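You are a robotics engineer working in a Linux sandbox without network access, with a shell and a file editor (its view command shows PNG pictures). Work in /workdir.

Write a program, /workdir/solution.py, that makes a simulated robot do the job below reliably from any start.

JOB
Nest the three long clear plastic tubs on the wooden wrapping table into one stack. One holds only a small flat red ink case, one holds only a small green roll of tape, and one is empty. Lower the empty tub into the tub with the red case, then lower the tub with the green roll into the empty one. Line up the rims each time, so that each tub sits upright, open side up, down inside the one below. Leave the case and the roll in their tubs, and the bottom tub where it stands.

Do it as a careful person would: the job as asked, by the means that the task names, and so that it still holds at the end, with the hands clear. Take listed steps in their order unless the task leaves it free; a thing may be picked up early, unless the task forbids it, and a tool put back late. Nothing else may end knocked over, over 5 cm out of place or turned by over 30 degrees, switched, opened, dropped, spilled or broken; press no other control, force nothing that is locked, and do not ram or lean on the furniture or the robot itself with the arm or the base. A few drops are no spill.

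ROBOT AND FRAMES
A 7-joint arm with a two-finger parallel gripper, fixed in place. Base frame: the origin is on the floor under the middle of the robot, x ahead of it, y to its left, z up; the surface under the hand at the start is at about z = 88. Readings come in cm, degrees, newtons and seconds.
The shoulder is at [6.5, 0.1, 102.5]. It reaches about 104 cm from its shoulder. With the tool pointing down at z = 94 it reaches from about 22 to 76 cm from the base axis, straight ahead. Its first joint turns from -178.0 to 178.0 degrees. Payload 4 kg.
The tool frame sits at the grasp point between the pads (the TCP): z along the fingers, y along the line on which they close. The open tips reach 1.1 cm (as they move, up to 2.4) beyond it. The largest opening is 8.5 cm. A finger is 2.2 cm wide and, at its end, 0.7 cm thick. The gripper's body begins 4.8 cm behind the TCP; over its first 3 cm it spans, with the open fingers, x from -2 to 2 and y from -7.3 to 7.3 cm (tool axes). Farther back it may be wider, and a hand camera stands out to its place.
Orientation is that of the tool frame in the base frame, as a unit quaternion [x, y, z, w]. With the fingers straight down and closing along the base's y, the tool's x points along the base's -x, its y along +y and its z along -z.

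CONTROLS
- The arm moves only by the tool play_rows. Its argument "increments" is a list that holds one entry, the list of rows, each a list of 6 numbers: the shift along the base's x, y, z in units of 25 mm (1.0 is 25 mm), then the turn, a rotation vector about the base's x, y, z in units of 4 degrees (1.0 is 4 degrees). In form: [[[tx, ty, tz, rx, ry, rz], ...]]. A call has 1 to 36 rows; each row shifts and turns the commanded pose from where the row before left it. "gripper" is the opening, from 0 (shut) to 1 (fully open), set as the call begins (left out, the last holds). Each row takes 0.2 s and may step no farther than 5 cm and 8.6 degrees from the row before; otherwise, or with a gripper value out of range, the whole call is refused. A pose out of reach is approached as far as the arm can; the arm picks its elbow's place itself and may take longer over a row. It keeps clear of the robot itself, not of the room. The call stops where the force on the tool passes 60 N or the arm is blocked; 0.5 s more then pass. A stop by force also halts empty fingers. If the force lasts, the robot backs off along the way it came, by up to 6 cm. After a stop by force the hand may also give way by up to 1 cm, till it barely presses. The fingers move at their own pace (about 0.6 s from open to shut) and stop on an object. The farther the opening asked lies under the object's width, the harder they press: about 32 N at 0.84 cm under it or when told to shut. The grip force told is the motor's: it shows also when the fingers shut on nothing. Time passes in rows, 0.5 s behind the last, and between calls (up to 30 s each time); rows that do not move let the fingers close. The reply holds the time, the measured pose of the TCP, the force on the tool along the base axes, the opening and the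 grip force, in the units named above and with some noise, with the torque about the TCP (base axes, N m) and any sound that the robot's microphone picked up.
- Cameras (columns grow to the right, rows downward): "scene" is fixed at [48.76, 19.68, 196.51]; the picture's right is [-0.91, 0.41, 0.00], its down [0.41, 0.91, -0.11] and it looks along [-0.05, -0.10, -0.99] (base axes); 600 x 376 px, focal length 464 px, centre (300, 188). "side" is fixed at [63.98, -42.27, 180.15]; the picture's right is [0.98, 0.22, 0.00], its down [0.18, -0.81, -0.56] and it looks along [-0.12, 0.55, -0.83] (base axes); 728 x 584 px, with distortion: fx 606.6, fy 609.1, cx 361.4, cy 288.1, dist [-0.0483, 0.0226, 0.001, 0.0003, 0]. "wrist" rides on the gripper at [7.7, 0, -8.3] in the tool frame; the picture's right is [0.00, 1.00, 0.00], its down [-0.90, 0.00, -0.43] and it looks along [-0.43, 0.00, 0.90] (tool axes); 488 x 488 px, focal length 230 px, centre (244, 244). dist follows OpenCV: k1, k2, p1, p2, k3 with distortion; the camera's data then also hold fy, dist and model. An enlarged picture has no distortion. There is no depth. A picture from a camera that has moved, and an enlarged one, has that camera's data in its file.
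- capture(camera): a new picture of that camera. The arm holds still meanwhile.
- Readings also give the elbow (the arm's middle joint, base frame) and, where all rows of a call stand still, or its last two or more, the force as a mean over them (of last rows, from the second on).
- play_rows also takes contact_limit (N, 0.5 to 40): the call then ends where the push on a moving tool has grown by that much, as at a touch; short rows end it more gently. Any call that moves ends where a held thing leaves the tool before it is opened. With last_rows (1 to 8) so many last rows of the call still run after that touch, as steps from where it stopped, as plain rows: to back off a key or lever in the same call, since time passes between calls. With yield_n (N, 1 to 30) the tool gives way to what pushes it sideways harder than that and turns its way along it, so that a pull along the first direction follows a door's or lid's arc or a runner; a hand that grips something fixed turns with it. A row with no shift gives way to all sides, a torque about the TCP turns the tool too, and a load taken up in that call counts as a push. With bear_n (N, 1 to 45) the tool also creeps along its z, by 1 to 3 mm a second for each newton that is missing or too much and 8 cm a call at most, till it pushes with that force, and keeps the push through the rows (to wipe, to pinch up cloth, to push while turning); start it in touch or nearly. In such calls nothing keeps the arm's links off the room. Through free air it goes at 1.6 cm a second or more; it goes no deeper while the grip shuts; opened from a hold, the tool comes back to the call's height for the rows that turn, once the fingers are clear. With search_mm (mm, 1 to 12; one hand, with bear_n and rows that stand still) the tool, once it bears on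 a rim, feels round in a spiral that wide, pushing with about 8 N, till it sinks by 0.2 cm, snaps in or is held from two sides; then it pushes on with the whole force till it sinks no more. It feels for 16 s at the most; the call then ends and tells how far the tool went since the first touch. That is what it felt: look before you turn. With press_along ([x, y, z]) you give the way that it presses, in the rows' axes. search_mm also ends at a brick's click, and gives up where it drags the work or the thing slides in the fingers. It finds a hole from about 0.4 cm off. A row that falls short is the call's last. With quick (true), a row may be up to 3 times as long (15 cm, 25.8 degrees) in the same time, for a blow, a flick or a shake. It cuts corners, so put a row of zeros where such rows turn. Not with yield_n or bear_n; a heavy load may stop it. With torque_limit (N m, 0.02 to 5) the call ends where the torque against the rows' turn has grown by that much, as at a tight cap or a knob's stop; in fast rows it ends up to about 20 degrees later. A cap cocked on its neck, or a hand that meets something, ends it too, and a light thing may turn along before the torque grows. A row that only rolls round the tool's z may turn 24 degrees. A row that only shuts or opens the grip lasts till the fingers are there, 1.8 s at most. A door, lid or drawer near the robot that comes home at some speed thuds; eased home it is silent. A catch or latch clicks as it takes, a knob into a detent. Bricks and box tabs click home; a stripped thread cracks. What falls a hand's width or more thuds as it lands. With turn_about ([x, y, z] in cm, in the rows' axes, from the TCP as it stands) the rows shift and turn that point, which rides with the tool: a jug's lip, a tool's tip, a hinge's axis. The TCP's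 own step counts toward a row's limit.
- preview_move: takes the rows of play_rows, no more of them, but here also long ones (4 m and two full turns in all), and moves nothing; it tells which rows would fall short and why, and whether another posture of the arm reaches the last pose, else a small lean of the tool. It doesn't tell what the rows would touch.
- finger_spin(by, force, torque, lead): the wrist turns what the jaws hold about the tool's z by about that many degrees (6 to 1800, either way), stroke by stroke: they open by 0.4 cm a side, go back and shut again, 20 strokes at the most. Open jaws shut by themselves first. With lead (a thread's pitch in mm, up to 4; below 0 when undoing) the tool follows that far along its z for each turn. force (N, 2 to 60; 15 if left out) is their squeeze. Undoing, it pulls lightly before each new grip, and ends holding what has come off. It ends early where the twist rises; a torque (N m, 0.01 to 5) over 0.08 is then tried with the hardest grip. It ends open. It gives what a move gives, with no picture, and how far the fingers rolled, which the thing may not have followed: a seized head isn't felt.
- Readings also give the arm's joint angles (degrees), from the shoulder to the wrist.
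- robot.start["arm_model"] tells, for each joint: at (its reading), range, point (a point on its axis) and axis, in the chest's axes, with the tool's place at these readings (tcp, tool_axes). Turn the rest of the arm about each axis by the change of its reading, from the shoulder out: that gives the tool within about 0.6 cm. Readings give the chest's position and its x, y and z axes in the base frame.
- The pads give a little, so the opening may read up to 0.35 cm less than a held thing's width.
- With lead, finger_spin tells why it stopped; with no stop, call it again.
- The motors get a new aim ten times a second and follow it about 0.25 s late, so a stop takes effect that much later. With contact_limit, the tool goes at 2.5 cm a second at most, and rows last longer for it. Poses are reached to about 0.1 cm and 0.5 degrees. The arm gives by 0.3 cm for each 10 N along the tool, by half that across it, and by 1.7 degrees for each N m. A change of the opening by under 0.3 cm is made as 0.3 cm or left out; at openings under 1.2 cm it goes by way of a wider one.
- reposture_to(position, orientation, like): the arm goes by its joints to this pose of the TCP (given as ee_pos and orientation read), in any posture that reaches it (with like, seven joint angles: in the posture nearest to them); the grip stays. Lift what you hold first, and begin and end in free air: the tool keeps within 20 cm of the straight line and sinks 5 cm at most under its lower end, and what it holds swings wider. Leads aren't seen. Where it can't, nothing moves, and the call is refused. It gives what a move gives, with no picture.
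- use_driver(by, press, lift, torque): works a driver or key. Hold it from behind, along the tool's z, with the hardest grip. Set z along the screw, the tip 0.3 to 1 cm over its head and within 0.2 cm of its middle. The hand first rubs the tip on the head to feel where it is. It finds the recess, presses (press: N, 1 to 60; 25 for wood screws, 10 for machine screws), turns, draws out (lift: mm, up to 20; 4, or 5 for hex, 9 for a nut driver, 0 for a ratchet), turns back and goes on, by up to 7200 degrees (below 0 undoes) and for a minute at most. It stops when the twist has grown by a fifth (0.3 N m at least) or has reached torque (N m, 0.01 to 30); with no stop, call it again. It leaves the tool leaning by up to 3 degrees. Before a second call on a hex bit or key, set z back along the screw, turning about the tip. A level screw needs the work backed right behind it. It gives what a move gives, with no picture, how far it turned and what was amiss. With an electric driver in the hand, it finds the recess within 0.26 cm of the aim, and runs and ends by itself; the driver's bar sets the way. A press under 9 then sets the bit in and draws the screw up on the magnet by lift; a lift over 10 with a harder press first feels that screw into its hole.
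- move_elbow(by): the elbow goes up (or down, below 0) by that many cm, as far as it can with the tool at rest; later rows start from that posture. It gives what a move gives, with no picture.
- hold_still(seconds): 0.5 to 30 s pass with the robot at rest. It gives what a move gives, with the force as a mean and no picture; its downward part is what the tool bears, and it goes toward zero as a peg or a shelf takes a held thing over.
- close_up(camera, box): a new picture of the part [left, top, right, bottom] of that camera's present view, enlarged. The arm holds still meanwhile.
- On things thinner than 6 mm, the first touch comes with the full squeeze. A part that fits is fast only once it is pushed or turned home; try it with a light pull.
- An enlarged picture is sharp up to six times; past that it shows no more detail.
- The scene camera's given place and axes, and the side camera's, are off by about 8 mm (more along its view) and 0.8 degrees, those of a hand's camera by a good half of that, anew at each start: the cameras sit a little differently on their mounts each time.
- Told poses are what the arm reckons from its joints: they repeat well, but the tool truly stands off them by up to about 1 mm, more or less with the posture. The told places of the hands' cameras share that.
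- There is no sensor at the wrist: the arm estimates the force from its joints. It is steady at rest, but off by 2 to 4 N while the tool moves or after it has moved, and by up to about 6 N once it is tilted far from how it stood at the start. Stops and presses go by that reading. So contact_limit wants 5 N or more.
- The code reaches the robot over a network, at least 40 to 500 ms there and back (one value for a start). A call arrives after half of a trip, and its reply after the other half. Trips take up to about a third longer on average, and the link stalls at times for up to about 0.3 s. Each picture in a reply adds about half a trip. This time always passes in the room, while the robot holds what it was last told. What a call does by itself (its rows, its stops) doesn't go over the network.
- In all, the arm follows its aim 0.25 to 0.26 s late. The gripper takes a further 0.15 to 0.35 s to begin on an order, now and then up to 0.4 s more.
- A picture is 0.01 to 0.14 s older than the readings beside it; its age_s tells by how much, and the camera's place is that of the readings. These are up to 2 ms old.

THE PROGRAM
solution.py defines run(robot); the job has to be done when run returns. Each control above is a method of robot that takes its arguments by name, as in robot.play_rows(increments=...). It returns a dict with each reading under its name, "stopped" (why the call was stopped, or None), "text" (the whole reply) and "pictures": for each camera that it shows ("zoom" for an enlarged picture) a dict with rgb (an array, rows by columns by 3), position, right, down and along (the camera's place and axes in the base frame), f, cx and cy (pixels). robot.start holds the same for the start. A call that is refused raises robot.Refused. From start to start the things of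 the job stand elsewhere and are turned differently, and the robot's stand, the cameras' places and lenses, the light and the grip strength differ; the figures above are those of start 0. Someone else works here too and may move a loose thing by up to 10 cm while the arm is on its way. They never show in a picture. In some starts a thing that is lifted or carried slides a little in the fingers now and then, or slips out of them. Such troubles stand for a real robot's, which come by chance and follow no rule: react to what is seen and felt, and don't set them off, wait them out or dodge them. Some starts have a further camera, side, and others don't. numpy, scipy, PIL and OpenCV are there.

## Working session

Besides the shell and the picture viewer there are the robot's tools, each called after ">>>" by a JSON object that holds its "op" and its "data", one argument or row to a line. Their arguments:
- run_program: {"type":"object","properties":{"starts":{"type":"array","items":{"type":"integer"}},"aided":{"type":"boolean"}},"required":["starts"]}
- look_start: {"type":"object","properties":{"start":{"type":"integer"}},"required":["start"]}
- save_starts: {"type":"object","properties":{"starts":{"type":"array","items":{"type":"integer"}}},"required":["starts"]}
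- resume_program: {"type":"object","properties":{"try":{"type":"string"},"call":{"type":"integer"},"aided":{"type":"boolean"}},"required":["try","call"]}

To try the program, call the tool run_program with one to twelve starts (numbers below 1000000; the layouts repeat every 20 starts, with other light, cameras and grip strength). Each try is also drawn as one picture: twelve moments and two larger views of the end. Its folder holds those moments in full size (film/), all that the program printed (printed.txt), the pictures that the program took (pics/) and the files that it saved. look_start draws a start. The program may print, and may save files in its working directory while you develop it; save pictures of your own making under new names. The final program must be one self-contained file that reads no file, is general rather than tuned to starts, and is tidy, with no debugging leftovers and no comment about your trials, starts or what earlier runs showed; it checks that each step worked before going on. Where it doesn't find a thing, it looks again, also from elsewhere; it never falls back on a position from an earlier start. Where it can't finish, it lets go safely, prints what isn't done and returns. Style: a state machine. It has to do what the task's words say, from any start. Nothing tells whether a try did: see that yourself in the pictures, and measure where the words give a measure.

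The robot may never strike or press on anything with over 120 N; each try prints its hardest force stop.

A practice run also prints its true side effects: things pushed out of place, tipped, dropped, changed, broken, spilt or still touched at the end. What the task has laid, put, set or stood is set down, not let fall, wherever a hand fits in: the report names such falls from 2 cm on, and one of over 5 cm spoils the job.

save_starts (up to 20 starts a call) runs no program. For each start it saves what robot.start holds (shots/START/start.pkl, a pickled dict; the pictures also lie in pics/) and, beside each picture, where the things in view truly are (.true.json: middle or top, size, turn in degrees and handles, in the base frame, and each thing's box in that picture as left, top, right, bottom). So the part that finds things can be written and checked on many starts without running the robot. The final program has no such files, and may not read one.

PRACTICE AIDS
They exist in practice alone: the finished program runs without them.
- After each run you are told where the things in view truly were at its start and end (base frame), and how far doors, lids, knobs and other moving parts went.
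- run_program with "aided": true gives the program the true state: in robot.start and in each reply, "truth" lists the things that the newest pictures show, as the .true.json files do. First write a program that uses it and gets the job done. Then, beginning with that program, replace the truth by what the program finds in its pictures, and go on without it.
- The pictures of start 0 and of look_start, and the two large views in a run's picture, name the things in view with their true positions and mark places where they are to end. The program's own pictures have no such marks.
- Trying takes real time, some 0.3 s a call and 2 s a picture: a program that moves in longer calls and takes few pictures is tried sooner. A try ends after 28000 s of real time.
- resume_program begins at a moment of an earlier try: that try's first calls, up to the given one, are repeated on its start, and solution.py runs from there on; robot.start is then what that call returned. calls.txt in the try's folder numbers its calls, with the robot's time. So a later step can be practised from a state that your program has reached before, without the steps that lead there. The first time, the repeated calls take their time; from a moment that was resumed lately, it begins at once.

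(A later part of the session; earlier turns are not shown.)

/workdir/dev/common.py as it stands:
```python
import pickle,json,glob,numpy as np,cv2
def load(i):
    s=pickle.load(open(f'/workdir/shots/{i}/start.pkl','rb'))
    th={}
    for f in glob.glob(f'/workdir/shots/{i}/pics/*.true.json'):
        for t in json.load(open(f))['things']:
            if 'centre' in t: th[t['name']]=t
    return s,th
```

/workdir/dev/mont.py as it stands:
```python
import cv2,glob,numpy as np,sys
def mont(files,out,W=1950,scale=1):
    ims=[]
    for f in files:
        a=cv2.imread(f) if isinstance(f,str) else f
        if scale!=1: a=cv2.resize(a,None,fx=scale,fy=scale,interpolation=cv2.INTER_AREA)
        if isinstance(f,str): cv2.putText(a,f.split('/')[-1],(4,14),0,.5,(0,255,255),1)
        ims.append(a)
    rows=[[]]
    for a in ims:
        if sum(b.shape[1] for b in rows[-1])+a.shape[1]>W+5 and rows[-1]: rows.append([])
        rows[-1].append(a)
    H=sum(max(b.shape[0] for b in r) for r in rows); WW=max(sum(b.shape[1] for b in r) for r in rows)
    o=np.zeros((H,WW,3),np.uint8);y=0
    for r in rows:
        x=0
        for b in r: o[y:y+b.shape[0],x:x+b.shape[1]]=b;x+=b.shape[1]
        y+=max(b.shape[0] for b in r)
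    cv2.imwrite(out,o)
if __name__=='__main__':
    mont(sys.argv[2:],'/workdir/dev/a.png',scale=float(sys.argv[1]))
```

```bash
cd /workdir; cut -c1-190 runs/005_start0/printed.txt | head -60; python3 dev/mont.py 1 $(ls runs/005_start0/pics/*{wrist,zoom}.png | grep -v 000_)
```

```text
rep | t 8.8 [63.36, -18.22, 107.93] [0.982, -0.181, 0.009, -0.044] F [0.4, 0.0, 0.4] T [-0.03, 0.35, 0.02] w 8.52 0.1 [-18.4, 43.8, 6.5, 35.3, -9.8, 101.0, 0.3] None []
grip 0.35 | t 11.4 [63.36, -18.21, 107.95] [0.982, -0.181, 0.009, -0.044] F [0.4, 0.2, 0.4] T [-0.04, 0.34, 0.02] w 2.96 0.1 [-18.4, 43.7, 6.5, 35.4, -9.8, 101.0, 0.4] None []
go [ 63.34 -18.2  101.2 ] | t 14.7 [63.32, -18.19, 101.23] [0.982, -0.181, 0.009, -0.044] F [-1.0, 0.9, 0.7] T [-0.14, 0.0, 0.11] w 2.96 0.1 [-18.9, 42.7, 3.7, 49.6, -7.6, 87.7, 1.1] None []
grip 0 | t 17.6 [63.35, -18.15, 101.27] [0.982, -0.184, 0.01, -0.04] F [-1.2, 0.2, -1.0] T [-0.09, -0.1, 0.01] w 0.4 29.3 [-18.5, 42.5, 3.9, 49.9, -7.4, 87.4, 0.5] None []
    felt tote [66.4, -10.4, 94.5] 159.0 0 [88.0, 101.0]
go [ 63.34 -18.2  105.2 ] | t 19.3 [63.34, -18.28, 105.17] [0.983, -0.18, 0.003, -0.041] F [0.4, 1.3, -3.4] T [-0.37, 0.34, -0.07] w 0.4 28.2 [-18.9, 43.6, 3.9, 40.7, -7.4, 96.3, 0.2] None [
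    felt tote [66.2, -10.5, 98.3] 159.0 1 [91.6, 105.1]
go [ 59.34 -18.2  112.2 ] | t 21.3 [59.31, -18.15, 112.27] [0.982, -0.183, 0.01, -0.047] F [1.0, 2.1, -4.1] T [-0.6, 0.44, -0.09] w 0.4 29.5 [-20.7, 37.4, 3.6, 39.4, -7.9, 103.3, 0.6] None [
go [ 53.34 -18.2  117.2 ] | t 22.7 [53.4, -18.2, 117.17] [0.982, -0.182, 0.007, -0.042] F [1.4, 0.2, -2.9] T [-0.32, 0.39, -0.02] w 0.4 28.8 [-22.5, 29.4, 3.8, 44.2, -7.0, 106.9, 2.7] None [
    felt tote [56.3, -10.4, 110.3] 159.0 1 [103.7, 117.0]
go [ 51.64   8.99 117.  ] | t 26.7 [51.65, 9.0, 117.02] [0.882, 0.468, -0.019, -0.043] F [0.2, 0.2, -3.4] T [-0.24, 0.06, -0.07] w 0.4 29.0 [0.8, 26.0, -15.3, 51.1, 2.4, 107.0, 41.8] None []
    felt tote [44.8, 13.7, 110.3] -124.0 0 [103.7, 116.8]
    scrap tote [44.8, 13.6, 94.5] 56.0 0 [88.0, 101.0]
    lace tote [32.5, 32.5, 94.5] -135.0 0 [88.0, 101.0]
go [ 51.64   8.99 112.  ] | t 30.0 [51.66, 8.97, 111.92] [0.883, 0.467, -0.021, -0.037] F [-0.8, -0.3, -2.3] T [-0.11, -0.04, 0.0] w 0.4 29.2 [0.1, 24.8, -15.3, 62.3, 2.7, 96.9, 41.9] None [
    felt tote [44.8, 13.6, 105.2] -124.0 1 [98.5, 111.8]
    scrap tote [44.8, 13.6, 94.5] 56.0 0 [88.0, 101.0]
go [ 51.64   8.99 109.  ] | t 32.0 [51.64, 9.02, 108.96] [0.882, 0.47, -0.022, -0.037] F [0.3, 0.5, -2.5] T [-0.34, 0.12, 0.02] w 0.4 28.5 [-0.1, 25.0, -15.3, 67.6, 2.9, 91.7, 42.0] None []
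    felt tote [44.8, 13.6, 102.1] -124.0 1 [95.4, 108.8]
    scrap tote [44.8, 13.6, 94.5] 56.0 0 [88.0, 101.0]
go [ 51.64   8.99 107.  ] | t 33.7 [51.7, 9.01, 107.05] [0.883, 0.468, -0.022, -0.038] F [1.2, 1.8, -1.6] T [-0.19, 0.12, -0.07] w 0.4 29.1 [-0.4, 25.2, -15.3, 70.7, 2.9, 88.4, 42.1] None []
    felt tote [44.8, 13.6, 100.3] -124.0 1 [93.6, 106.9]
    scrap tote [44.8, 13.6, 94.5] 56.0 0 [88.0, 101.0]
go [ 51.64   8.99 106.  ] | t 35.3 [51.6, 8.89, 106.71] [0.881, 0.472, -0.018, -0.039] F [0.1, 0.9, -2.5] T [0.06, 0.04, -0.04] w 0.4 28.4 [-0.9, 24.8, -15.4, 71.9, 2.6, 87.2, 42.7] stopped 
    felt tote [44.7, 13.6, 100.0] -124.0 0 [93.4, 106.5]
    scrap tote [44.7, 13.6, 94.5] 56.0 0 [88.0, 101.0]
grip 0.25 | t 38.4 [51.61, 8.9, 106.71] [0.881, 0.472, -0.018, -0.039] F [-0.1, 0.1, 0.4] T [-0.02, 0.24, 0.05] w 2.08 0.2 [-0.8, 24.9, -15.4, 71.9, 2.6, 87.2, 42.8] None []
    felt tote [44.7, 13.5, 100.0] -124.0 0 [93.4, 106.5]
    scrap tote [44.7, 13.5, 94.5] 56.0 0 [88.0, 101.0]
    lace tote [32.5, 32.5, 94.5] -135.0 0 [88.0, 101.0]
go [ 51.61   8.9  114.71] | t 40.5 [51.58, 9.0, 114.73] [0.881, 0.472, -0.018, -0.039] F [-0.4, 1.4, -0.9] T [-0.27, 0.15, -0.1] w 2.08 0.2 [0.5, 25.0, -15.3, 56.9, 2.6, 101.9, 42.3] None []
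    felt tote [44.7, 13.5, 100.0] -124.0 0 [93.4, 106.5]
    scrap tote [44.7, 13.5, 94.5] 56.0 0 [88.0, 101.0]
    lace tote [32.5, 32.5, 94.5] -135.0 0 [88.0, 101.0]
go [ 26.67  38.33 112.  ] | t 44.5 [26.58, 38.39, 111.96] [0.923, 0.382, 0.017, 0.04] F [0.6, -0.4, 0.2] T [0.01, 0.17, -0.09] w 2.08 0.1 [48.4, 19.9, -25.5, 70.8, 12.9, 93.3, -27.2] None []
go [ 26.67  38.33 106.  ] | t 45.6 [26.74, 38.28, 106.04] [0.923, 0.382, 0.015, 0.042] F [-1.0, 0.2, 1.1] T [-0.01, -0.04, -0.01] w 2.08 0.1 [47.7, 20.8, -25.2, 80.5, 13.3, 83.2, -28.5] None
grip 0.35 | t 47.8 [26.73, 38.3, 106.05] [0.923, 0.382, 0.015, 0.042] F [-0.8, 0.0, 0.3] T [0.03, -0.01, 0.02] w 3.0 0.0 [47.7, 20.8, -25.2, 80.5, 13.3, 83.2, -28.5] None []
go [ 26.67  38.33 101.2 ] | t 50.4 [26.68, 38.34, 101.2] [0.923, 0.382, 0.018, 0.04] F [0.3, 1.7, 0.2] T [-0.33, 0.1, -0.01] w 3.0 0.1 [47.7, 22.3, -24.8, 87.6, 14.2, 74.6, -30.1] None []
grip 0 | t 53.0 [26.69, 38.37, 101.2] [0.923, 0.382, 0.019, 0.037] F [0.7, 2.5, 1.5] T [-0.4, 0.45, -0.13] w 0.4 28.8 [47.6, 22.2, -24.8, 87.8, 14.1, 74.2, -30.1] None []
    lace tote [32.6, 32.5, 94.5] -135.0 0 [88.0, 101.0]
go [ 26.67  38.33 105.2 ] | t 54.9 [26.66, 38.36, 105.22] [0.923, 0.382, 0.013, 0.042] F [0.1, 1.8, -3.5] T [-0.16, 0.35, -0.06] w 0.4 28.7 [47.8, 21.2, -25.0, 81.5, 13.2, 82.0, -28.7] None 
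    lace tote [32.5, 32.4, 98.5] -135.0 1 [91.7, 105.2]
go [ 26.67  38.33 120.  ] | t 57.3 [26.63, 38.29, 120.03] [0.923, 0.381, 0.016, 0.042] F [-0.5, 3.0, -4.5] T [-0.31, 0.18, -0.18] w 0.4 28.9 [51.4, 21.5, -24.6, 53.4, 14.0, 109.0, -25.4] Non
    lace tote [32.5, 32.4, 113.3] -135.0 0 [106.7, 119.9]
go [ 37.96  18.21 120.  ] | t 60.6 [37.98, 18.2, 119.94] [0.883, 0.467, 0.023, 0.037] F [-0.6, 1.1, -3.7] T [-0.12, 0.28, -0.05] w 0.4 29.2 [19.3, 7.2, -16.8, 71.1, 6.8, 99.9, 21.1] None []
    felt tote [44.7, 13.5, 100.0] -124.0 0 [93.4, 106.5]
    scrap tote [44.7, 13.5, 94.5] 56.0 0 [88.0, 101.0]
    lace tote [44.8, 13.6, 113.2] -124.0 0 [106.7, 119.8]
go [ 37.96  18.21 115.  ] | t 63.8 [37.97, 18.25, 115.05] [0.881, 0.471, 0.023, 0.038] F [-0.2, 0.7, -1.5] T [0.02, 0.36, 0.02] w 0.4 28.8 [18.8, 6.3, -16.8, 81.1, 6.5, 90.7, 21.1] None []
    lace tote [44.9, 13.6, 108.4] -124.0 0 [101.8, 114.9]
    scrap tote [44.7, 13.5, 94.5] 56.0 0 [88.0, 101.0]
go [ 37.96  18.21 112.  ] | t 66.0 [37.88, 18.19, 112.15] [0.881, 0.471, 0.022, 0.038] F [-2.5, 1.6, 1.4] T [-0.01, 0.22, -0.03] w 0.4 29.1 [18.6, 6.3, -16.8, 86.5, 6.4, 85.6, 20.7] None []
    lace tote [44.8, 13.6, 105.4] -124.0 0 [98.9, 112.0]
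    scrap tote [44.7, 13.6, 94.5] 56.0 0 [88.0, 101.0]
go [ 37.96  18.21 110.  ] | t 67.4 [37.85, 18.21, 112.05] [0.881, 0.471, 0.022, 0.038] F [-2.3, 2.5, -2.6] T [-0.19, 0.1, -0.08] w 0.4 28.3 [18.6, 6.3, -16.9, 86.6, 6.5, 85.4, 20.6] stopped 
    lace tote [44.8, 13.5, 105.4] -124.0 0 [98.8, 111.9]
    scrap tote [44.8, 13.5, 94.5] 56.0 0 [88.0, 101.1]
grip 0.25 | t 70.6 [37.97, 18.15, 112.06] [0.881, 0.472, 0.019, 0.04] F [-0.6, 1.1, -0.3] T [-0.16, 0.11, -0.11] w 2.08 0.1 [18.8, 6.7, -16.9, 86.1, 6.8, 86.0, 20.4] None []
    felt tote [44.8, 13.6, 99.9] -124.0 0 [93.4, 106.4]
    scrap tote [44.8, 13.6, 94.5] 56.0 0 [88.0, 101.0]
```

View /workdir/dev/a.png

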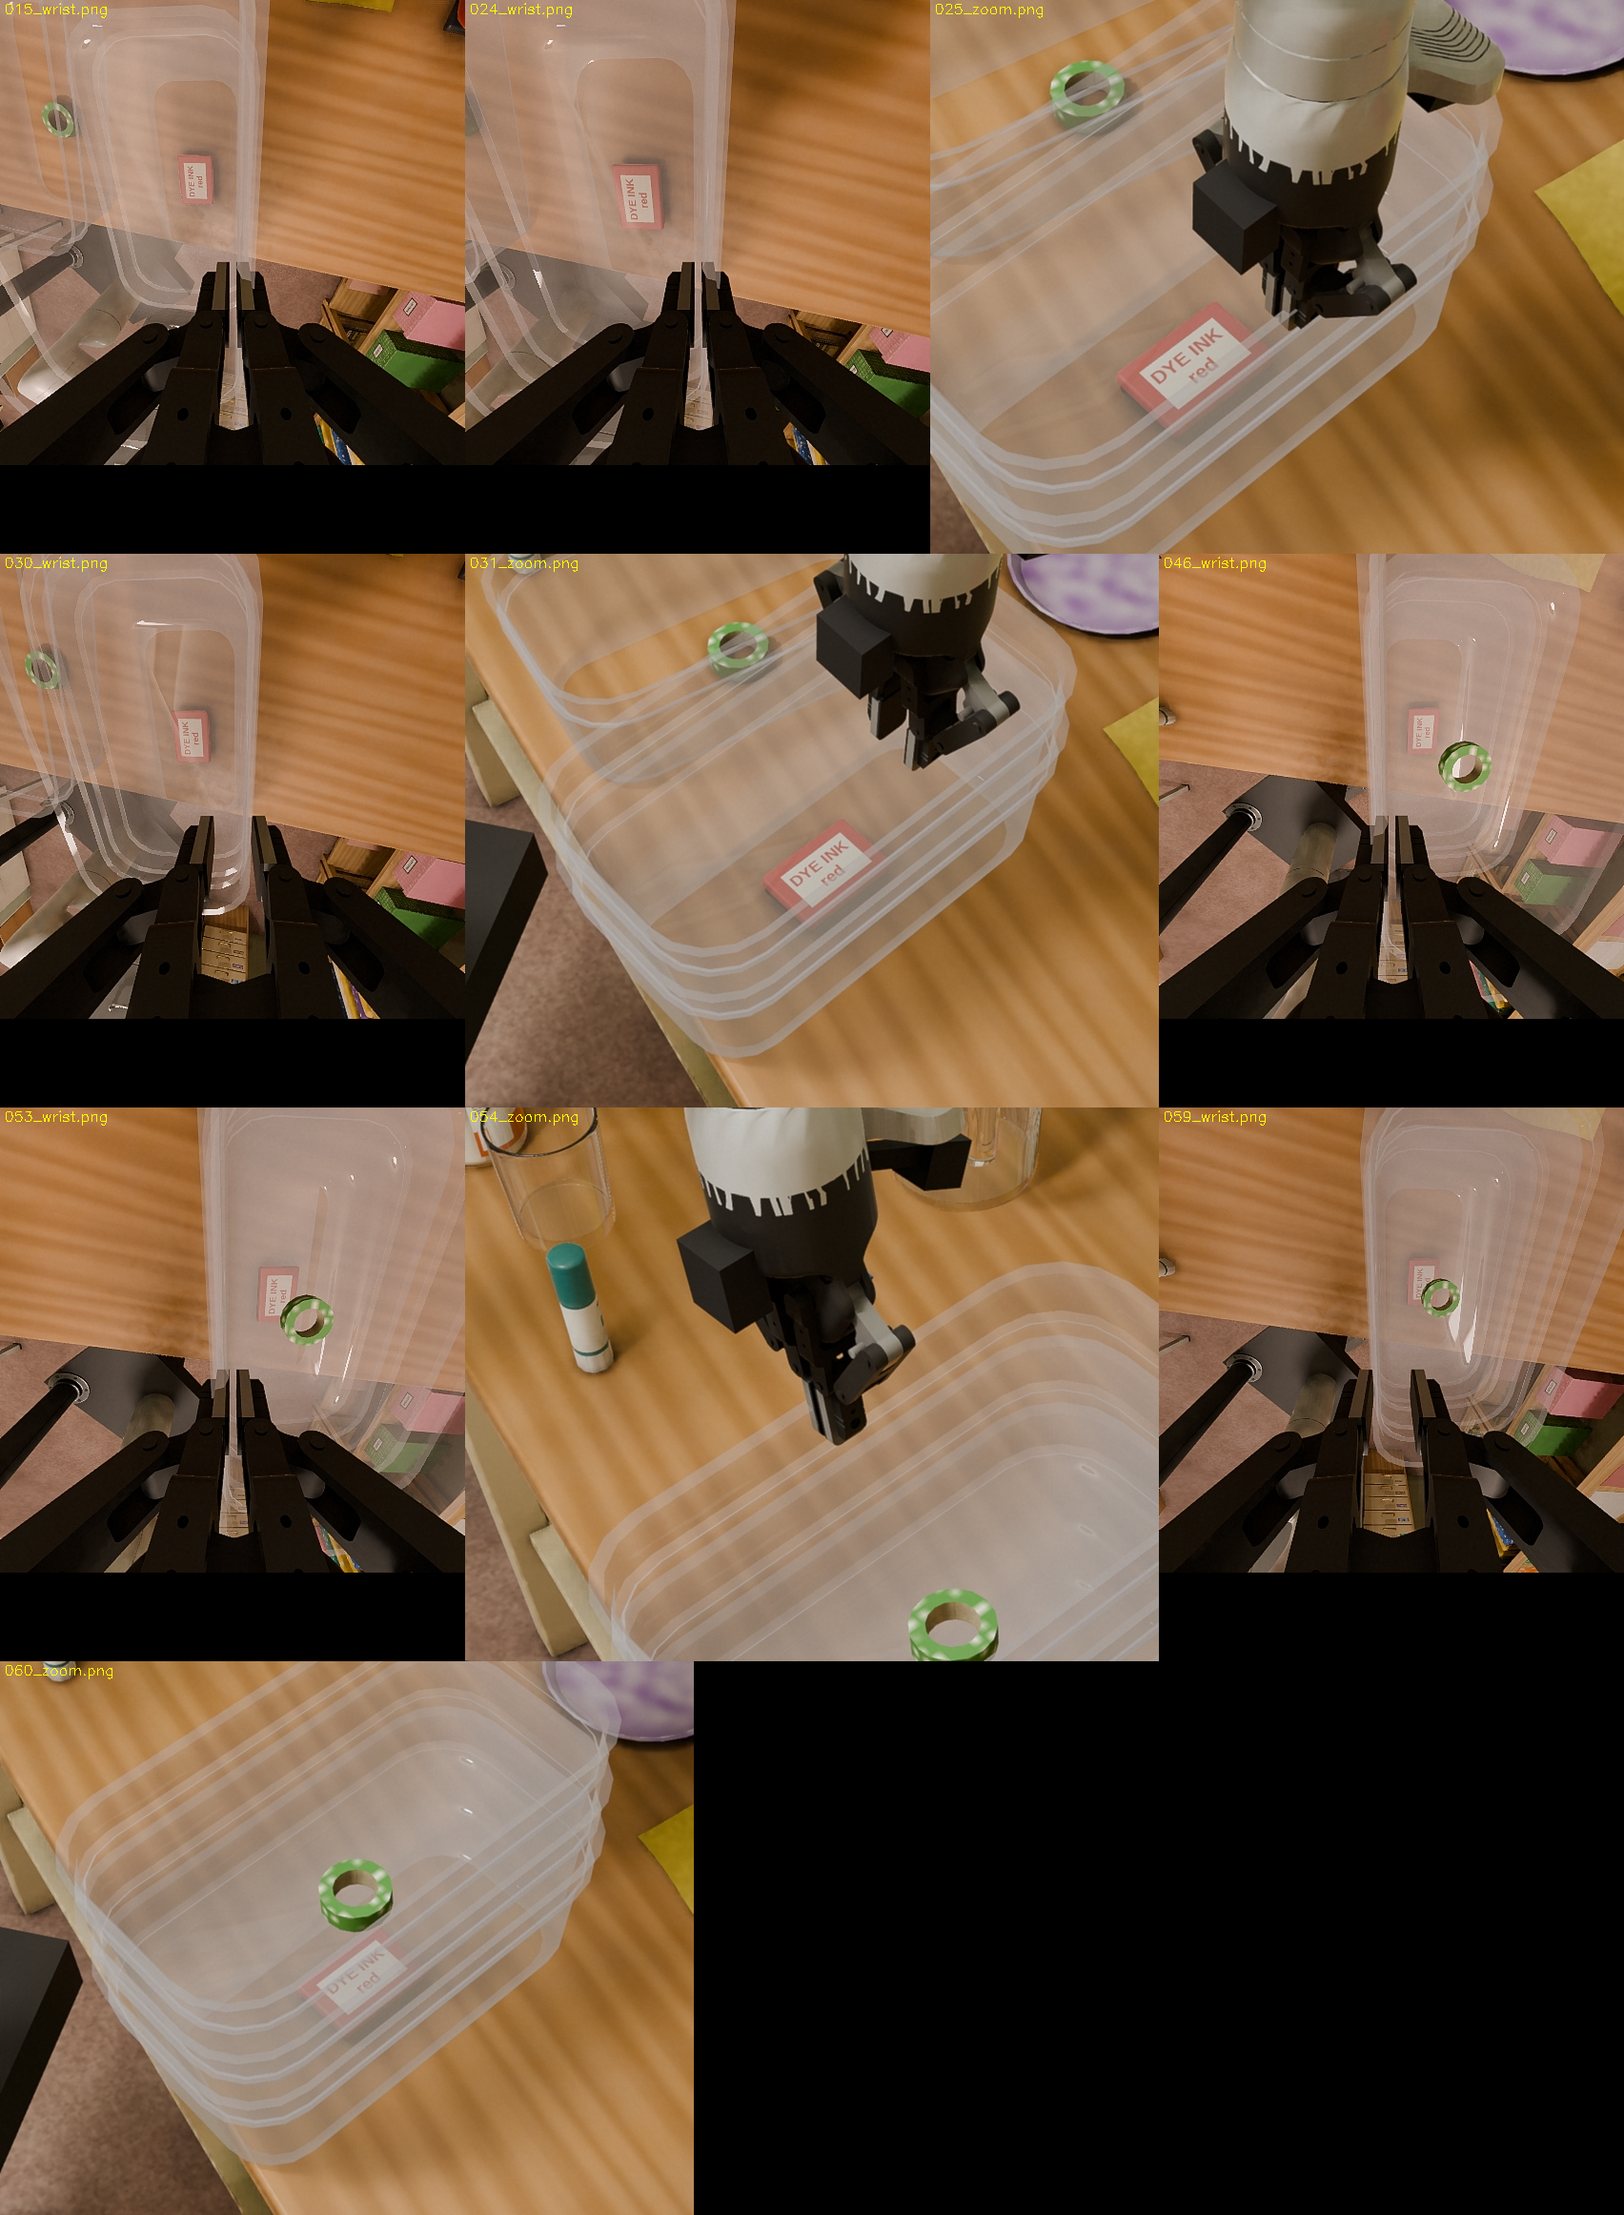

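View /workdir/runs/005_start0/film.png

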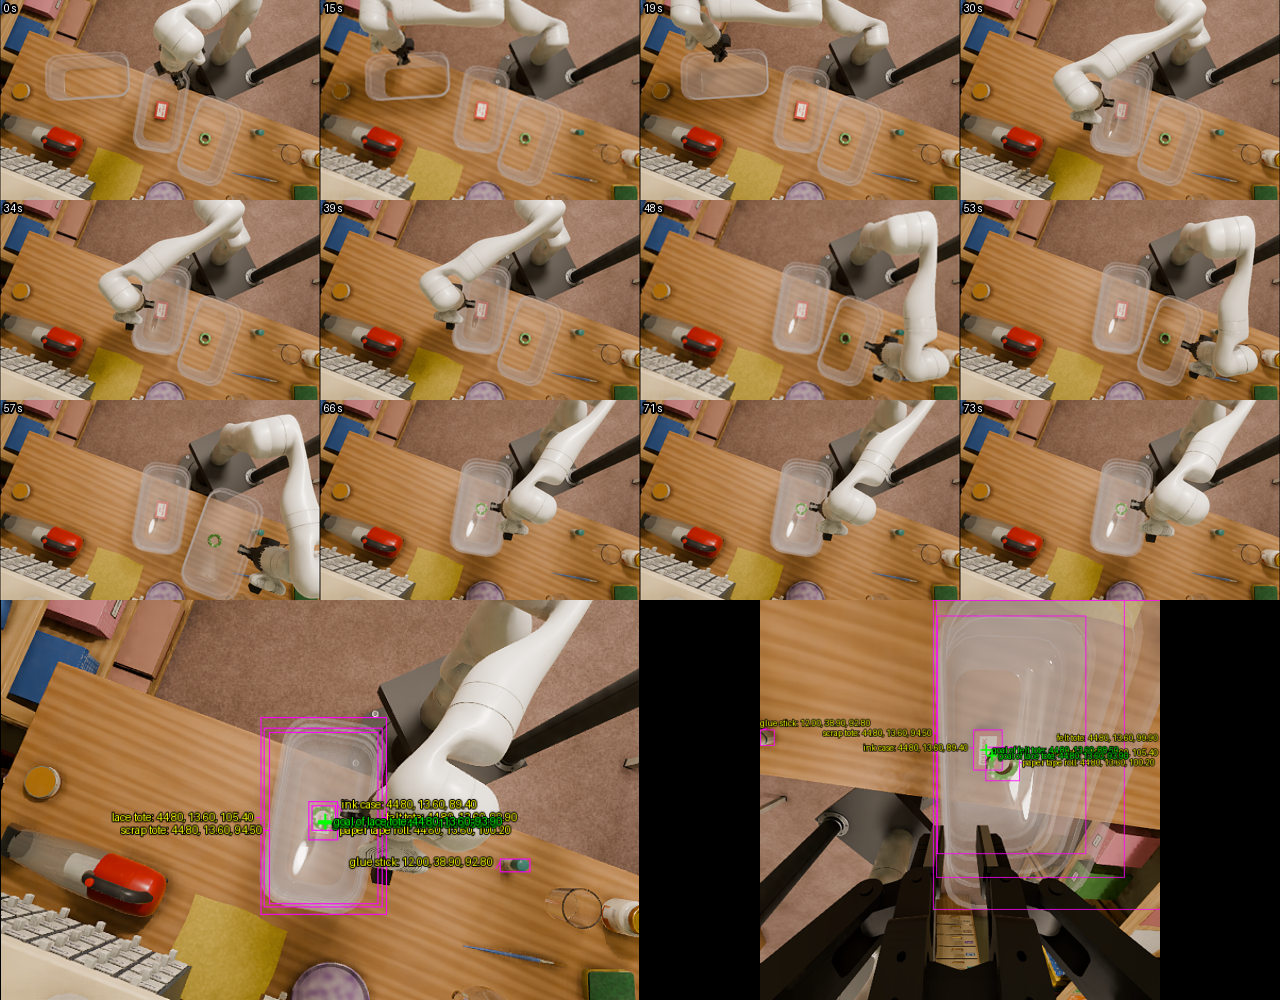

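```bash
cd /workdir; cat > dev/kin.py <<'E'
import numpy as np, cv2
from scipy.spatial.transform import Rotation as Rot
UP=np.array([0.,0.,1.])
HALF_L,HALF_W,HEIGHT,WALL,TAPER=16.0,8.5,13.0,0.5,1.2
NEST=WALL*HEIGHT/TAPER
LEAN=np.degrees(np.arctan2(TAPER,HEIGHT))
def turn(axis,deg):
    return cv2.Rodrigues(np.asarray(axis,float)*np.radians(deg))[0]
def frame(R=np.eye(3),p=(0,0,0)):
    T=np.eye(4);T[:3,:3]=R;T[:3,3]=p;return T
def inv(T): return frame(T[:3,:3].T,-T[:3,:3].T@T[:3,3])
def apply(T,P): return P@T[:3,:3].T+T[:3,3]
def moved(T,d): return frame(T[:3,:3],T[:3,3]+d)
def upright(x,y,z,yaw): return frame(turn(UP,yaw),(x,y,z))
def yaw_of(T): return np.degrees(np.arctan2(T[1,0],T[0,0]))
def wrap(a,span=360.): return (a+span/2)%span-span/2
def rotvec(R): return np.degrees(Rot.from_matrix(R).as_rotvec())
def blend(A,B,t):
    return frame(turn(rotvec(B[:3,:3]@A[:3,:3].T),t)@A[:3,:3],A[:3,3]+t*(B[:3,3]-A[:3,3]))
DOWN=np.diag([1.,-1.,-1.])
class Kinematics:
    def __init__(self,start):
        m=start['arm_model']
        chest=frame(np.array(start['chest axes']).T,start['chest position'])
        self.at=np.array(m['at']);self.range=np.array(m['range'])
        self.point=apply(chest,np.array(m['point']))
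        ax=np.array(m['axis'])@chest[:3,:3].T
        self.axis=ax/np.linalg.norm(ax,axis=1)[:,None]
        self.tool=chest@frame(Rot.from_matrix(np.array(m['tool_axes']).T).as_matrix(),m['tcp'])
    def forward(self,q):
        R,p=np.eye(3),np.zeros(3);pts,axes=np.empty((7,3)),np.empty((7,3))
        for i in range(7):
            pts[i],axes[i]=R@self.point[i]+p,R@self.axis[i]
            R=R@turn(self.axis[i],q[i]-self.at[i])
            p=pts[i]-R@self.point[i]
        return frame(R,p)@self.tool,pts,axes
    def solve(self,T,seed=None):
        if seed is None:
            az=np.degrees(np.arctan2(T[1,3]-self.point[0,1],T[0,3]-self.point[0,0]))
            seed=[az,25,0,65,0,85,wrap(yaw_of(T)-az)]
        q=np.array(seed,float);free=[0,1,3,4,5,6]
        for _ in range(25):
            F,pts,axes=self.forward(q)
            err=np.r_[(T[:3,3]-F[:3,3])/30,cv2.Rodrigues(T[:3,:3]@F[:3,:3].T)[0].ravel()]
            if np.abs(err).max()<2e-3: return q
            J=np.hstack([np.cross(axes,F[:3,3]-pts)/30,axes]).T[:,free]
            dq=np.degrees(np.linalg.solve(J.T@J+1e-3*np.eye(6),J.T@err))
            q[free]+=dq*min(1,25/np.abs(dq).max())
            if q[3]<5: return None
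        return None
    def margin(self,q):
        if q is None: return -99
        room=np.minimum(q-self.range[:,0],self.range[:,1]-q)
        room[3]=min(room[3],(q[3]-15)/1.5)
        room[6]-=10
        return room.min()
    def path_margin(self,poses):
        q,worst=None,99
        for T in poses:
            q=self.solve(T,q); worst=min(worst,self.margin(q))
            if worst<0: break
        return worst
def grip_frame(side,pitch,depth=1.0):
    R=turn([1,0,0],-side*LEAN)@turn([0,1,0],-pitch)@DOWN
    return frame(R,(0,side*(HALF_W-WALL/2-depth*TAPER/HEIGHT),-depth))
def corners(grow=0.):
    return np.array([[sx*(HALF_L-t+grow),sy*(HALF_W-t+grow),z] for t,z in((0,0),(TAPER,-HEIGHT)) for sx in(1,-1) for sy in(1,-1)])
HAND=np.array([[x,y,z] for x,y,z in
   [(sx*1.1,sy*2.5,z) for sx in(1,-1) for sy in(1,-1) for z in(2.4,0)]+
   [(sx*2,sy*y,z) for sx in(1,-1) for sy in(1,-1) for y,z in((3.5,-2),(5,-4.8),(7,-7.8))]+
   [(10,sy*2.5,-6.5) for sy in(1,0,-1)]+[(-9,sy*4.5,-13) for sy in(1,0,-1)]])
def clearance(P,T):
    Q=apply(inv(T),P)
    d=np.stack([np.abs(Q[:,0])-HALF_L,np.abs(Q[:,1])-HALF_W,Q[:,2]],1)
    return (np.linalg.norm(np.maximum(d,0),axis=1)+np.minimum(d.max(1),0)).min()
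def carry_path(src,dst,G,tilt,floor_z):
    """tool poses: grasp, ..., hover"""
    g=src@G
    out=np.r_[g[:2,3],0]/np.hypot(*g[:2,3])
    top=frame(turn(np.cross(out,UP),tilt)@g[:3,:3],g[:3,3])
    top=moved(top,UP*(floor_z-apply(top@inv(G),corners())[:,2].min()))
    hover=moved(dst,UP*(floor_z+HEIGHT-dst[2,3]))
    a=top@inv(G)
    n=int(max(np.linalg.norm(hover[:3,3]-a[:3,3])/6,np.linalg.norm(rotvec(hover[:3,:3]@a[:3,:3].T))/20))+1
    return [g,moved(g,UP*5),top]+[blend(a,hover,t)@G for t in np.linspace(0,1,n+1)[1:]]
def plan(kin,src,dst,others):
    floor_z=dst[2,3]+3.5
    best=None
    for tilt in (0,6,12,18):
        for f1 in (0,180):
          for f2 in (0,180):
            s=src@upright(0,0,0,f1);d=dst@upright(0,0,0,f2)
            spin=abs(wrap(yaw_of(d)-yaw_of(s)))
            if spin>165: continue
            for side in (1,-1):
              for pitch in (0,15,30):
                G=grip_frame(side,pitch)
                room=min(clearance(apply(s@G,HAND),o) for o in others)
                if room<0.3: continue
                cost=spin/30+pitch/15+tilt/2+2*max(0,3-room)+abs(wrap(yaw_of(s)-np.degrees(np.arctan2(s[1,3],s[0,3]))))/60
                if best and cost>=best[0]: continue
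                path=carry_path(s,d,G,tilt,floor_z)
                m=kin.path_margin(path+[moved(d,UP*NEST)@G])
                if m<3: continue
                cost+=max(0,12-m)*.7
                if not best or cost<best[0]: best=(cost,dict(s=s,d=d,G=G,path=path,tilt=tilt,side=side,pitch=pitch,spin=spin,m=m,room=room,floor_z=floor_z))
    return best and best[1]
E
cat > dev/tplan.py <<'E'
import sys;sys.path.insert(0,'dev')
from common import *
from kin import *
import time
for i in range(20):
    s,th=load(i)
    if 'scrap tote' not in th: th['scrap tote']=dict(centre=[50,21,94.5],yaw=45)
    kin=Kinematics(s)
    T={n:upright(*th[n]['centre'][:2],101,th[n]['yaw']) for n in('felt tote','scrap tote','lace tote')}
    t=time.time()
    st=moved(T['scrap tote'],UP*NEST)
    for p in (plan(kin,T['felt tote'],T['scrap tote'],[T['scrap tote'],T['lace tote']]),plan(kin,T['lace tote'],st,[st])):
        print(i,p and {k:round(float(v),1) for k,v in p.items() if np.isscalar(v)},p and round(yaw_of(p['s'])),round(time.time()-t,1))
E
python3 dev/tplan.py
```

```text
0 {'tilt': 0.0, 'side': -1.0, 'pitch': 15.0, 'spin': 77.0, 'm': 20.1, 'room': 15.4, 'floor_z': 104.5} -21 0.1
0 {'tilt': 0.0, 'side': 1.0, 'pitch': 15.0, 'spin': 11.0, 'm': 24.7, 'room': 14.4, 'floor_z': 109.9} 45 0.1
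1 {'tilt': 0.0, 'side': -1.0, 'pitch': 15.0, 'spin': 91.0, 'm': 18.2, 'room': 17.7, 'floor_z': 104.5} -46 0.1
1 {'tilt': 0.0, 'side': 1.0, 'pitch': 15.0, 'spin': 0.0, 'm': 24.8, 'room': 13.9, 'floor_z': 109.9} 45 0.1
2 {'tilt': 0.0, 'side': -1.0, 'pitch': 15.0, 'spin': 91.0, 'm': 16.0, 'room': 10.2, 'floor_z': 104.5} -47 0.1
2 {'tilt': 0.0, 'side': 1.0, 'pitch': 15.0, 'spin': 10.0, 'm': 19.4, 'room': 21.0, 'floor_z': 109.9} 34 0.1
3 {'tilt': 0.0, 'side': 1.0, 'pitch': 15.0, 'spin': 38.0, 'm': 14.7, 'room': 11.7, 'floor_z': 104.5} 7 0.1
3 {'tilt': 0.0, 'side': 1.0, 'pitch': 15.0, 'spin': 7.0, 'm': 25.3, 'room': 15.4, 'floor_z': 109.9} 52 0.1
4 {'tilt': 0.0, 'side': 1.0, 'pitch': 0.0, 'spin': 17.0, 'm': 10.2, 'room': 3.1, 'floor_z': 104.5} 45 0.1
4 {'tilt': 0.0, 'side': 1.0, 'pitch': 15.0, 'spin': 17.0, 'm': 24.8, 'room': 17.9, 'floor_z': 109.9} 45 0.1
5 {'tilt': 0.0, 'side': -1.0, 'pitch': 15.0, 'spin': 86.0, 'm': 20.7, 'room': 22.7, 'floor_z': 104.5} -41 0.1
5 {'tilt': 0.0, 'side': 1.0, 'pitch': 15.0, 'spin': 0.0, 'm': 23.1, 'room': 12.7, 'floor_z': 109.9} 45 0.1
6 {'tilt': 0.0, 'side': 1.0, 'pitch': 0.0, 'spin': 36.0, 'm': 21.3, 'room': 6.1, 'floor_z': 104.5} 81 0.1
6 {'tilt': 0.0, 'side': 1.0, 'pitch': 15.0, 'spin': 0.0, 'm': 20.8, 'room': 18.4, 'floor_z': 109.9} 45 0.1
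7 {'tilt': 0.0, 'side': 1.0, 'pitch': 0.0, 'spin': 18.0, 'm': 16.9, 'room': 13.9, 'floor_z': 104.5} 29 0.1
7 {'tilt': 0.0, 'side': 1.0, 'pitch': 15.0, 'spin': 2.0, 'm': 20.8, 'room': 12.5, 'floor_z': 109.9} 45 0.1
8 {'tilt': 0.0, 'side': 1.0, 'pitch': 15.0, 'spin': 20.0, 'm': 13.9, 'room': 13.1, 'floor_z': 104.5} 65 0.1
8 {'tilt': 0.0, 'side': 1.0, 'pitch': 15.0, 'spin': 2.0, 'm': 22.2, 'room': 16.2, 'floor_z': 109.9} 43 0.1
9 {'tilt': 0.0, 'side': 1.0, 'pitch': 0.0, 'spin': 9.0, 'm': 12.1, 'room': 12.9, 'floor_z': 104.5} 54 0.0
9 {'tilt': 0.0, 'side': 1.0, 'pitch': 15.0, 'spin': 5.0, 'm': 25.2, 'room': 15.4, 'floor_z': 109.9} 50 0.0
10 {'tilt': 0.0, 'side': -1.0, 'pitch': 15.0, 'spin': 100.0, 'm': 18.1, 'room': 10.3, 'floor_z': 104.5} -53 0.1
10 {'tilt': 0.0, 'side': 1.0, 'pitch': 15.0, 'spin': 2.0, 'm': 22.6, 'room': 25.6, 'floor_z': 109.9} 45 0.1
11 {'tilt': 0.0, 'side': -1.0, 'pitch': 15.0, 'spin': 106.0, 'm': 24.1, 'room': 10.4, 'floor_z': 104.5} -55 0.1
11 {'tilt': 0.0, 'side': 1.0, 'pitch': 15.0, 'spin': 6.0, 'm': 17.7, 'room': 22.1, 'floor_z': 109.9} 45 0.1
12 {'tilt': 0.0, 'side': -1.0, 'pitch': 30.0, 'spin': 99.0, 'm': 21.4, 'room': 7.6, 'floor_z': 104.5} -46 0.1
12 {'tilt': 0.0, 'side': 1.0, 'pitch': 15.0, 'spin': 10.0, 'm': 20.5, 'room': 20.3, 'floor_z': 109.9} 43 0.1
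13 {'tilt': 0.0, 'side': 1.0, 'pitch': 15.0, 'spin': 53.0, 'm': 15.7, 'room': 10.7, 'floor_z': 104.5} -8 0.1
13 {'tilt': 0.0, 'side': 1.0, 'pitch': 15.0, 'spin': 13.0, 'm': 27.1, 'room': 14.4, 'floor_z': 109.9} 58 0.1
14 {'tilt': 0.0, 'side': 1.0, 'pitch': 15.0, 'spin': 19.0, 'm': 30.1, 'room': 6.7, 'floor_z': 104.5} 20 0.0
14 {'tilt': 0.0, 'side': 1.0, 'pitch': 15.0, 'spin': 6.0, 'm': 21.7, 'room': 18.6, 'floor_z': 109.9} 45 0.0
15 {'tilt': 0.0, 'side': 1.0, 'pitch': 15.0, 'spin': 27.0, 'm': 18.2, 'room': 11.1, 'floor_z': 104.5} 30 0.1
15 {'tilt': 0.0, 'side': 1.0, 'pitch': 15.0, 'spin': 12.0, 'm': 20.8, 'room': 16.7, 'floor_z': 109.9} 45 0.1
16 {'tilt': 6.0, 'side': 1.0, 'pitch': 0.0, 'spin': 35.0, 'm': 13.8, 'room': 14.3, 'floor_z': 104.5} 80 0.1
16 {'tilt': 0.0, 'side': 1.0, 'pitch': 15.0, 'spin': 0.0, 'm': 20.8, 'room': 18.4, 'floor_z': 109.9} 45 0.1
17 {'tilt': 0.0, 'side': -1.0, 'pitch': 15.0, 'spin': 110.0, 'm': 13.7, 'room': 10.6, 'floor_z': 104.5} -58 0.1
17 {'tilt': 0.0, 'side': 1.0, 'pitch': 15.0, 'spin': 7.0, 'm': 23.2, 'room': 18.2, 'floor_z': 109.9} 45 0.1
18 {'tilt': 0.0, 'side': -1.0, 'pitch': 15.0, 'spin': 121.0, 'm': 19.3, 'room': 11.8, 'floor_z': 104.5} -52 0.1
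18 {'tilt': 0.0, 'side': 1.0, 'pitch': 15.0, 'spin': 24.0, 'm': 20.8, 'room': 14.9, 'floor_z': 109.9} 45 0.1
19 {'tilt': 0.0, 'side': 1.0, 'pitch': 30.0, 'spin': 33.0, 'm': 25.5, 'room': 10.6, 'floor_z': 104.5} 2 0.0
19 {'tilt': 0.0, 'side': 1.0, 'pitch': 15.0, 'spin': 10.0, 'm': 20.8, 'room': 16.3, 'floor_z': 109.9} 45 0.0
```

```bash
cd /workdir; cat > dev/gather.py <<'E'
import pickle
NAMES=('felt tote','scrap tote','lace tote')
class Arm:
    def __init__(s,robot):
        s.r=robot; s.last=robot.start; s.n=0; s.kin=Kinematics(robot.start); s.th={}; s.note(robot.start); s.calls=0
        c=robot.start['pictures']['wrist']
        s.C=inv(s.T)@frame(np.column_stack([c['right'],c['down'],c['along']]),c['position'])
    def note(s,r):
        s.last=r; s.seen=[]
        for t in r['truth']:
            if 'centre' in t and t['name'] in NAMES+('paper tape roll','ink case'): s.th[t['name']]=t; s.seen.append(t['name'])
    def tub(s,n):
        t=s.th[n]; return upright(*t['centre'][:2],t['centre'][2]+6.5,t['yaw'])
    @property
    def T(s): return frame(Rot.from_quat(s.last['orientation']).as_matrix(),s.last['ee_pos'])
    def call(s,name,tag='',**k):
        r=getattr(s.r,name)(**k); s.note(r); s.calls+=1; l=r
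        if name not in('capture','close_up'):
            print(s.calls,tag,l['time'],l['ee_pos'],'F',l['contact_force'],'T',l['torque'],'w',l['grip_width'],l['finger_force'],[round(x) for x in l['joint angles']],l['stopped'] or '',[x for x in l['text'].split('\n') if 'reach' in x or 'sound' in x or 'heard' in x])
        st=[(n[:5],s.th[n]['centre'],s.th[n]['yaw'],s.th[n]['tilt']) for n in NAMES+('paper tape roll',) if n in s.th]
        if st!=getattr(s,'st',None): print('      ',[a for a in st if a not in getattr(s,'st',[])])
        s.st=st
        return r
    def go(s,poses,tag='',step=3.,ang=7.,**k):
        rows=[];A=s.T
        for B in poses:
            d=B[:3,3]-A[:3,3];w=rotvec(B[:3,:3]@A[:3,:3].T)
            n=int(max(np.linalg.norm(d)/step,np.linalg.norm(w)/ang))+1
            rows+=[list(map(float,np.r_[d/n/2.5,w/n/4]))]*n;A=B
        for i in range(0,len(rows),36):
            r=s.call('play_rows',tag,increments=[rows[i:i+36]],**k)
            if r['stopped']: break
        return r
    def fly(s,B,tag=''):
        A=s.T
        az=lambda T:np.degrees(np.arctan2(T[1,3],T[0,3]-6))
        ya=az(A)+wrap(yaw_of(A)-az(A));yb=az(B)+wrap(yaw_of(B)-az(B))
        B0=frame(turn(UP,ya-yb)@B[:3,:3],B[:3,3])
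        poses=[]
        for t in np.linspace(0,1,5)[1:]:
            X=blend(A,B0,t);poses.append(frame(turn(UP,t*(yb-ya))@X[:3,:3],X[:3,3]))
        return s.go(poses,tag)
    def grip(s,g,n=1): return s.call('play_rows','grip',increments=[[[0]*6]*n],gripper=g)
    def snap(s,cam,tag,box=None):
        r=s.call('capture',camera=cam) if box is None else s.call('close_up',camera=cam,box=box)
        s.n+=1; r=dict(r); r['all']=dict(s.th); r['G']=getattr(s,'G',None)
        pickle.dump(r,open(f's{s.n:02d}_{tag}_{cam}.pkl','wb'))
    def zoom(s,cam,tag,tubs):
        if cam not in s.r.start['pictures']: return
        c=s.r.start['pictures'][cam]; H,W=c['rgb'].shape[:2]
        d=np.vstack([apply(T,corners(2.5)) for T in tubs])-c['position']; z=d@c['along']
        u=c['cx']+c['f']*(d@c['right'])/z; v=c['cy']+c['f']*(d@c['down'])/z
        s.snap(cam,tag,[float(max(0,u.min())),float(max(0,v.min())),float(min(W,u.max())),float(min(H,v.max()))])
    def look_pose(s,tub,rel):
        az=np.degrees(np.arctan2(tub[1,3],tub[0,3]-6)); out=turn(UP,az)[:,0]
        for tilt in (0,10,20,30,40,50):
            R=turn(np.cross(out,UP),tilt)@turn(UP,az+rel)@DOWN
            ray=R@s.C[:3,:3]@np.array([0,-.25,1]);ray/=np.linalg.norm(ray)
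            p=tub[:3,3]-ray*24-R@s.C[:3,3]
            p[2]=max(p[2],tub[2,3]+12)
            T=frame(R,p)
            if s.kin.margin(s.kin.solve(T))>8: return T
def run(robot):
    a=Arm(robot)
    home=frame(turn([0,1,0],-15)@DOWN,(40,-15,120))
    a.go([moved(a.T,UP*max(0,116-a.T[2,3]))],'up')
    q=a.kin.solve(home); print('like',q.round())
    a.call('reposture_to','home',position=list(map(float,home[:3,3])),orientation=list(map(float,Rot.from_matrix(home[:3,:3]).as_quat())),like=list(map(float,q)))
    a.snap('scene','home'); a.snap('wrist','home')
    for rel in (-75,75):
        a.fly(a.look_pose(a.tub('scrap tote'),rel),'look'); a.snap('wrist','base')
    a.fly(a.look_pose(a.tub('lace tote'),0),'look'); a.snap('wrist','lace')
    a.fly(a.look_pose(a.tub('felt tote'),0),'look'); a.snap('wrist','felt')
    for src,dst in (('felt tote','scrap tote'),('lace tote','felt tote')):
      for attempt in range(4):
        a.G=None
        p=plan(a.kin,a.tub(src),a.tub(dst),[a.tub(n) for n in NAMES if n!=src])
        print('PLAN',{k:round(float(v),1) for k,v in p.items() if np.isscalar(v)})
        G=p['G'];g=p['path'][0]
        pre=moved(g,UP*11)
        a.fly(moved(g,UP*max(11,p['floor_z']+5-g[2,3])),'pre'); 
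        a.snap('wrist','pre'); a.zoom('scene','pre',[a.tub(dst)])
        if np.linalg.norm(a.tub(src)[:3,3]-p['s'][:3,3])>.3: continue
        a.go([moved(g,UP*5)],'near',gripper=.45)
        if np.linalg.norm(a.tub(src)[:3,3]-p['s'][:3,3])>.3: a.go([pre],gripper=1);continue
        a.go([g],'down',step=.5,contact_limit=10); a.snap('wrist','at')
        if np.linalg.norm(a.tub(src)[:3,3]-p['s'][:3,3])>.3: a.go([pre],gripper=1);continue
        a.grip(0); a.G=G
        def inhand(tag):
            t=a.th[src]; X=a.T@inv(G); e=inv(X)@np.r_[t['centre'],1]
            print('   INHAND',tag,(e[:3]+[0,0,6.5]).round(2),round(wrap(t['yaw']-yaw_of(X),180),1),t['tilt'],t['foot_top_z'])
        ok=True
        for seg,tag in ((p['path'][1:3],'lift'),(p['path'][3:],'hover')):
            r=a.go(seg,tag,step=1.5,ang=4); 
            a.zoom('scene',tag,[a.T@inv(G)]+([a.tub(dst)] if tag=='hover' else [])); inhand(tag)
            if tag=='hover': a.zoom('side',tag,[a.T@inv(G),a.tub(dst)])
            a.snap('wrist',tag)
            if r['stopped'] or a.last['grip_width']<.2: ok=False;print(r['text']);break
        if not ok:
            a.call('hold_still','lost',seconds=2); a.snap('scene','lost'); a.grip(1); a.snap('wrist','lost')
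            if a.th[src]['tilt']>3: return
            continue
        d=a.tub(dst); 
        if abs(wrap(yaw_of(d)-yaw_of(p['d'])))>90: d=d@upright(0,0,0,180)
        t=a.th[src]; X=a.T@inv(G); e=inv(X)@np.r_[t['centre'],1]
        G=frame(p=-(e[:3]+[0,0,6.5]))@G
        a.go([moved(d,UP*14.5)@G],'above',step=1.5); a.zoom('scene','above',[a.T@inv(G),d]); inhand('above')
        r=a.go([moved(d,UP*(NEST-.6))@G],'lower',step=.5,contact_limit=7); inhand('low')
        a.grip(.3); a.G=None
        a.go([moved(a.T,UP*8)],'away',step=1.5); a.grip(1)
        a.fly(a.look_pose(a.tub(src),0),'look'); a.snap('wrist','stack')
        break
E
cat dev/kin.py dev/gather.py > solution.py
```

```text
(no output)
```

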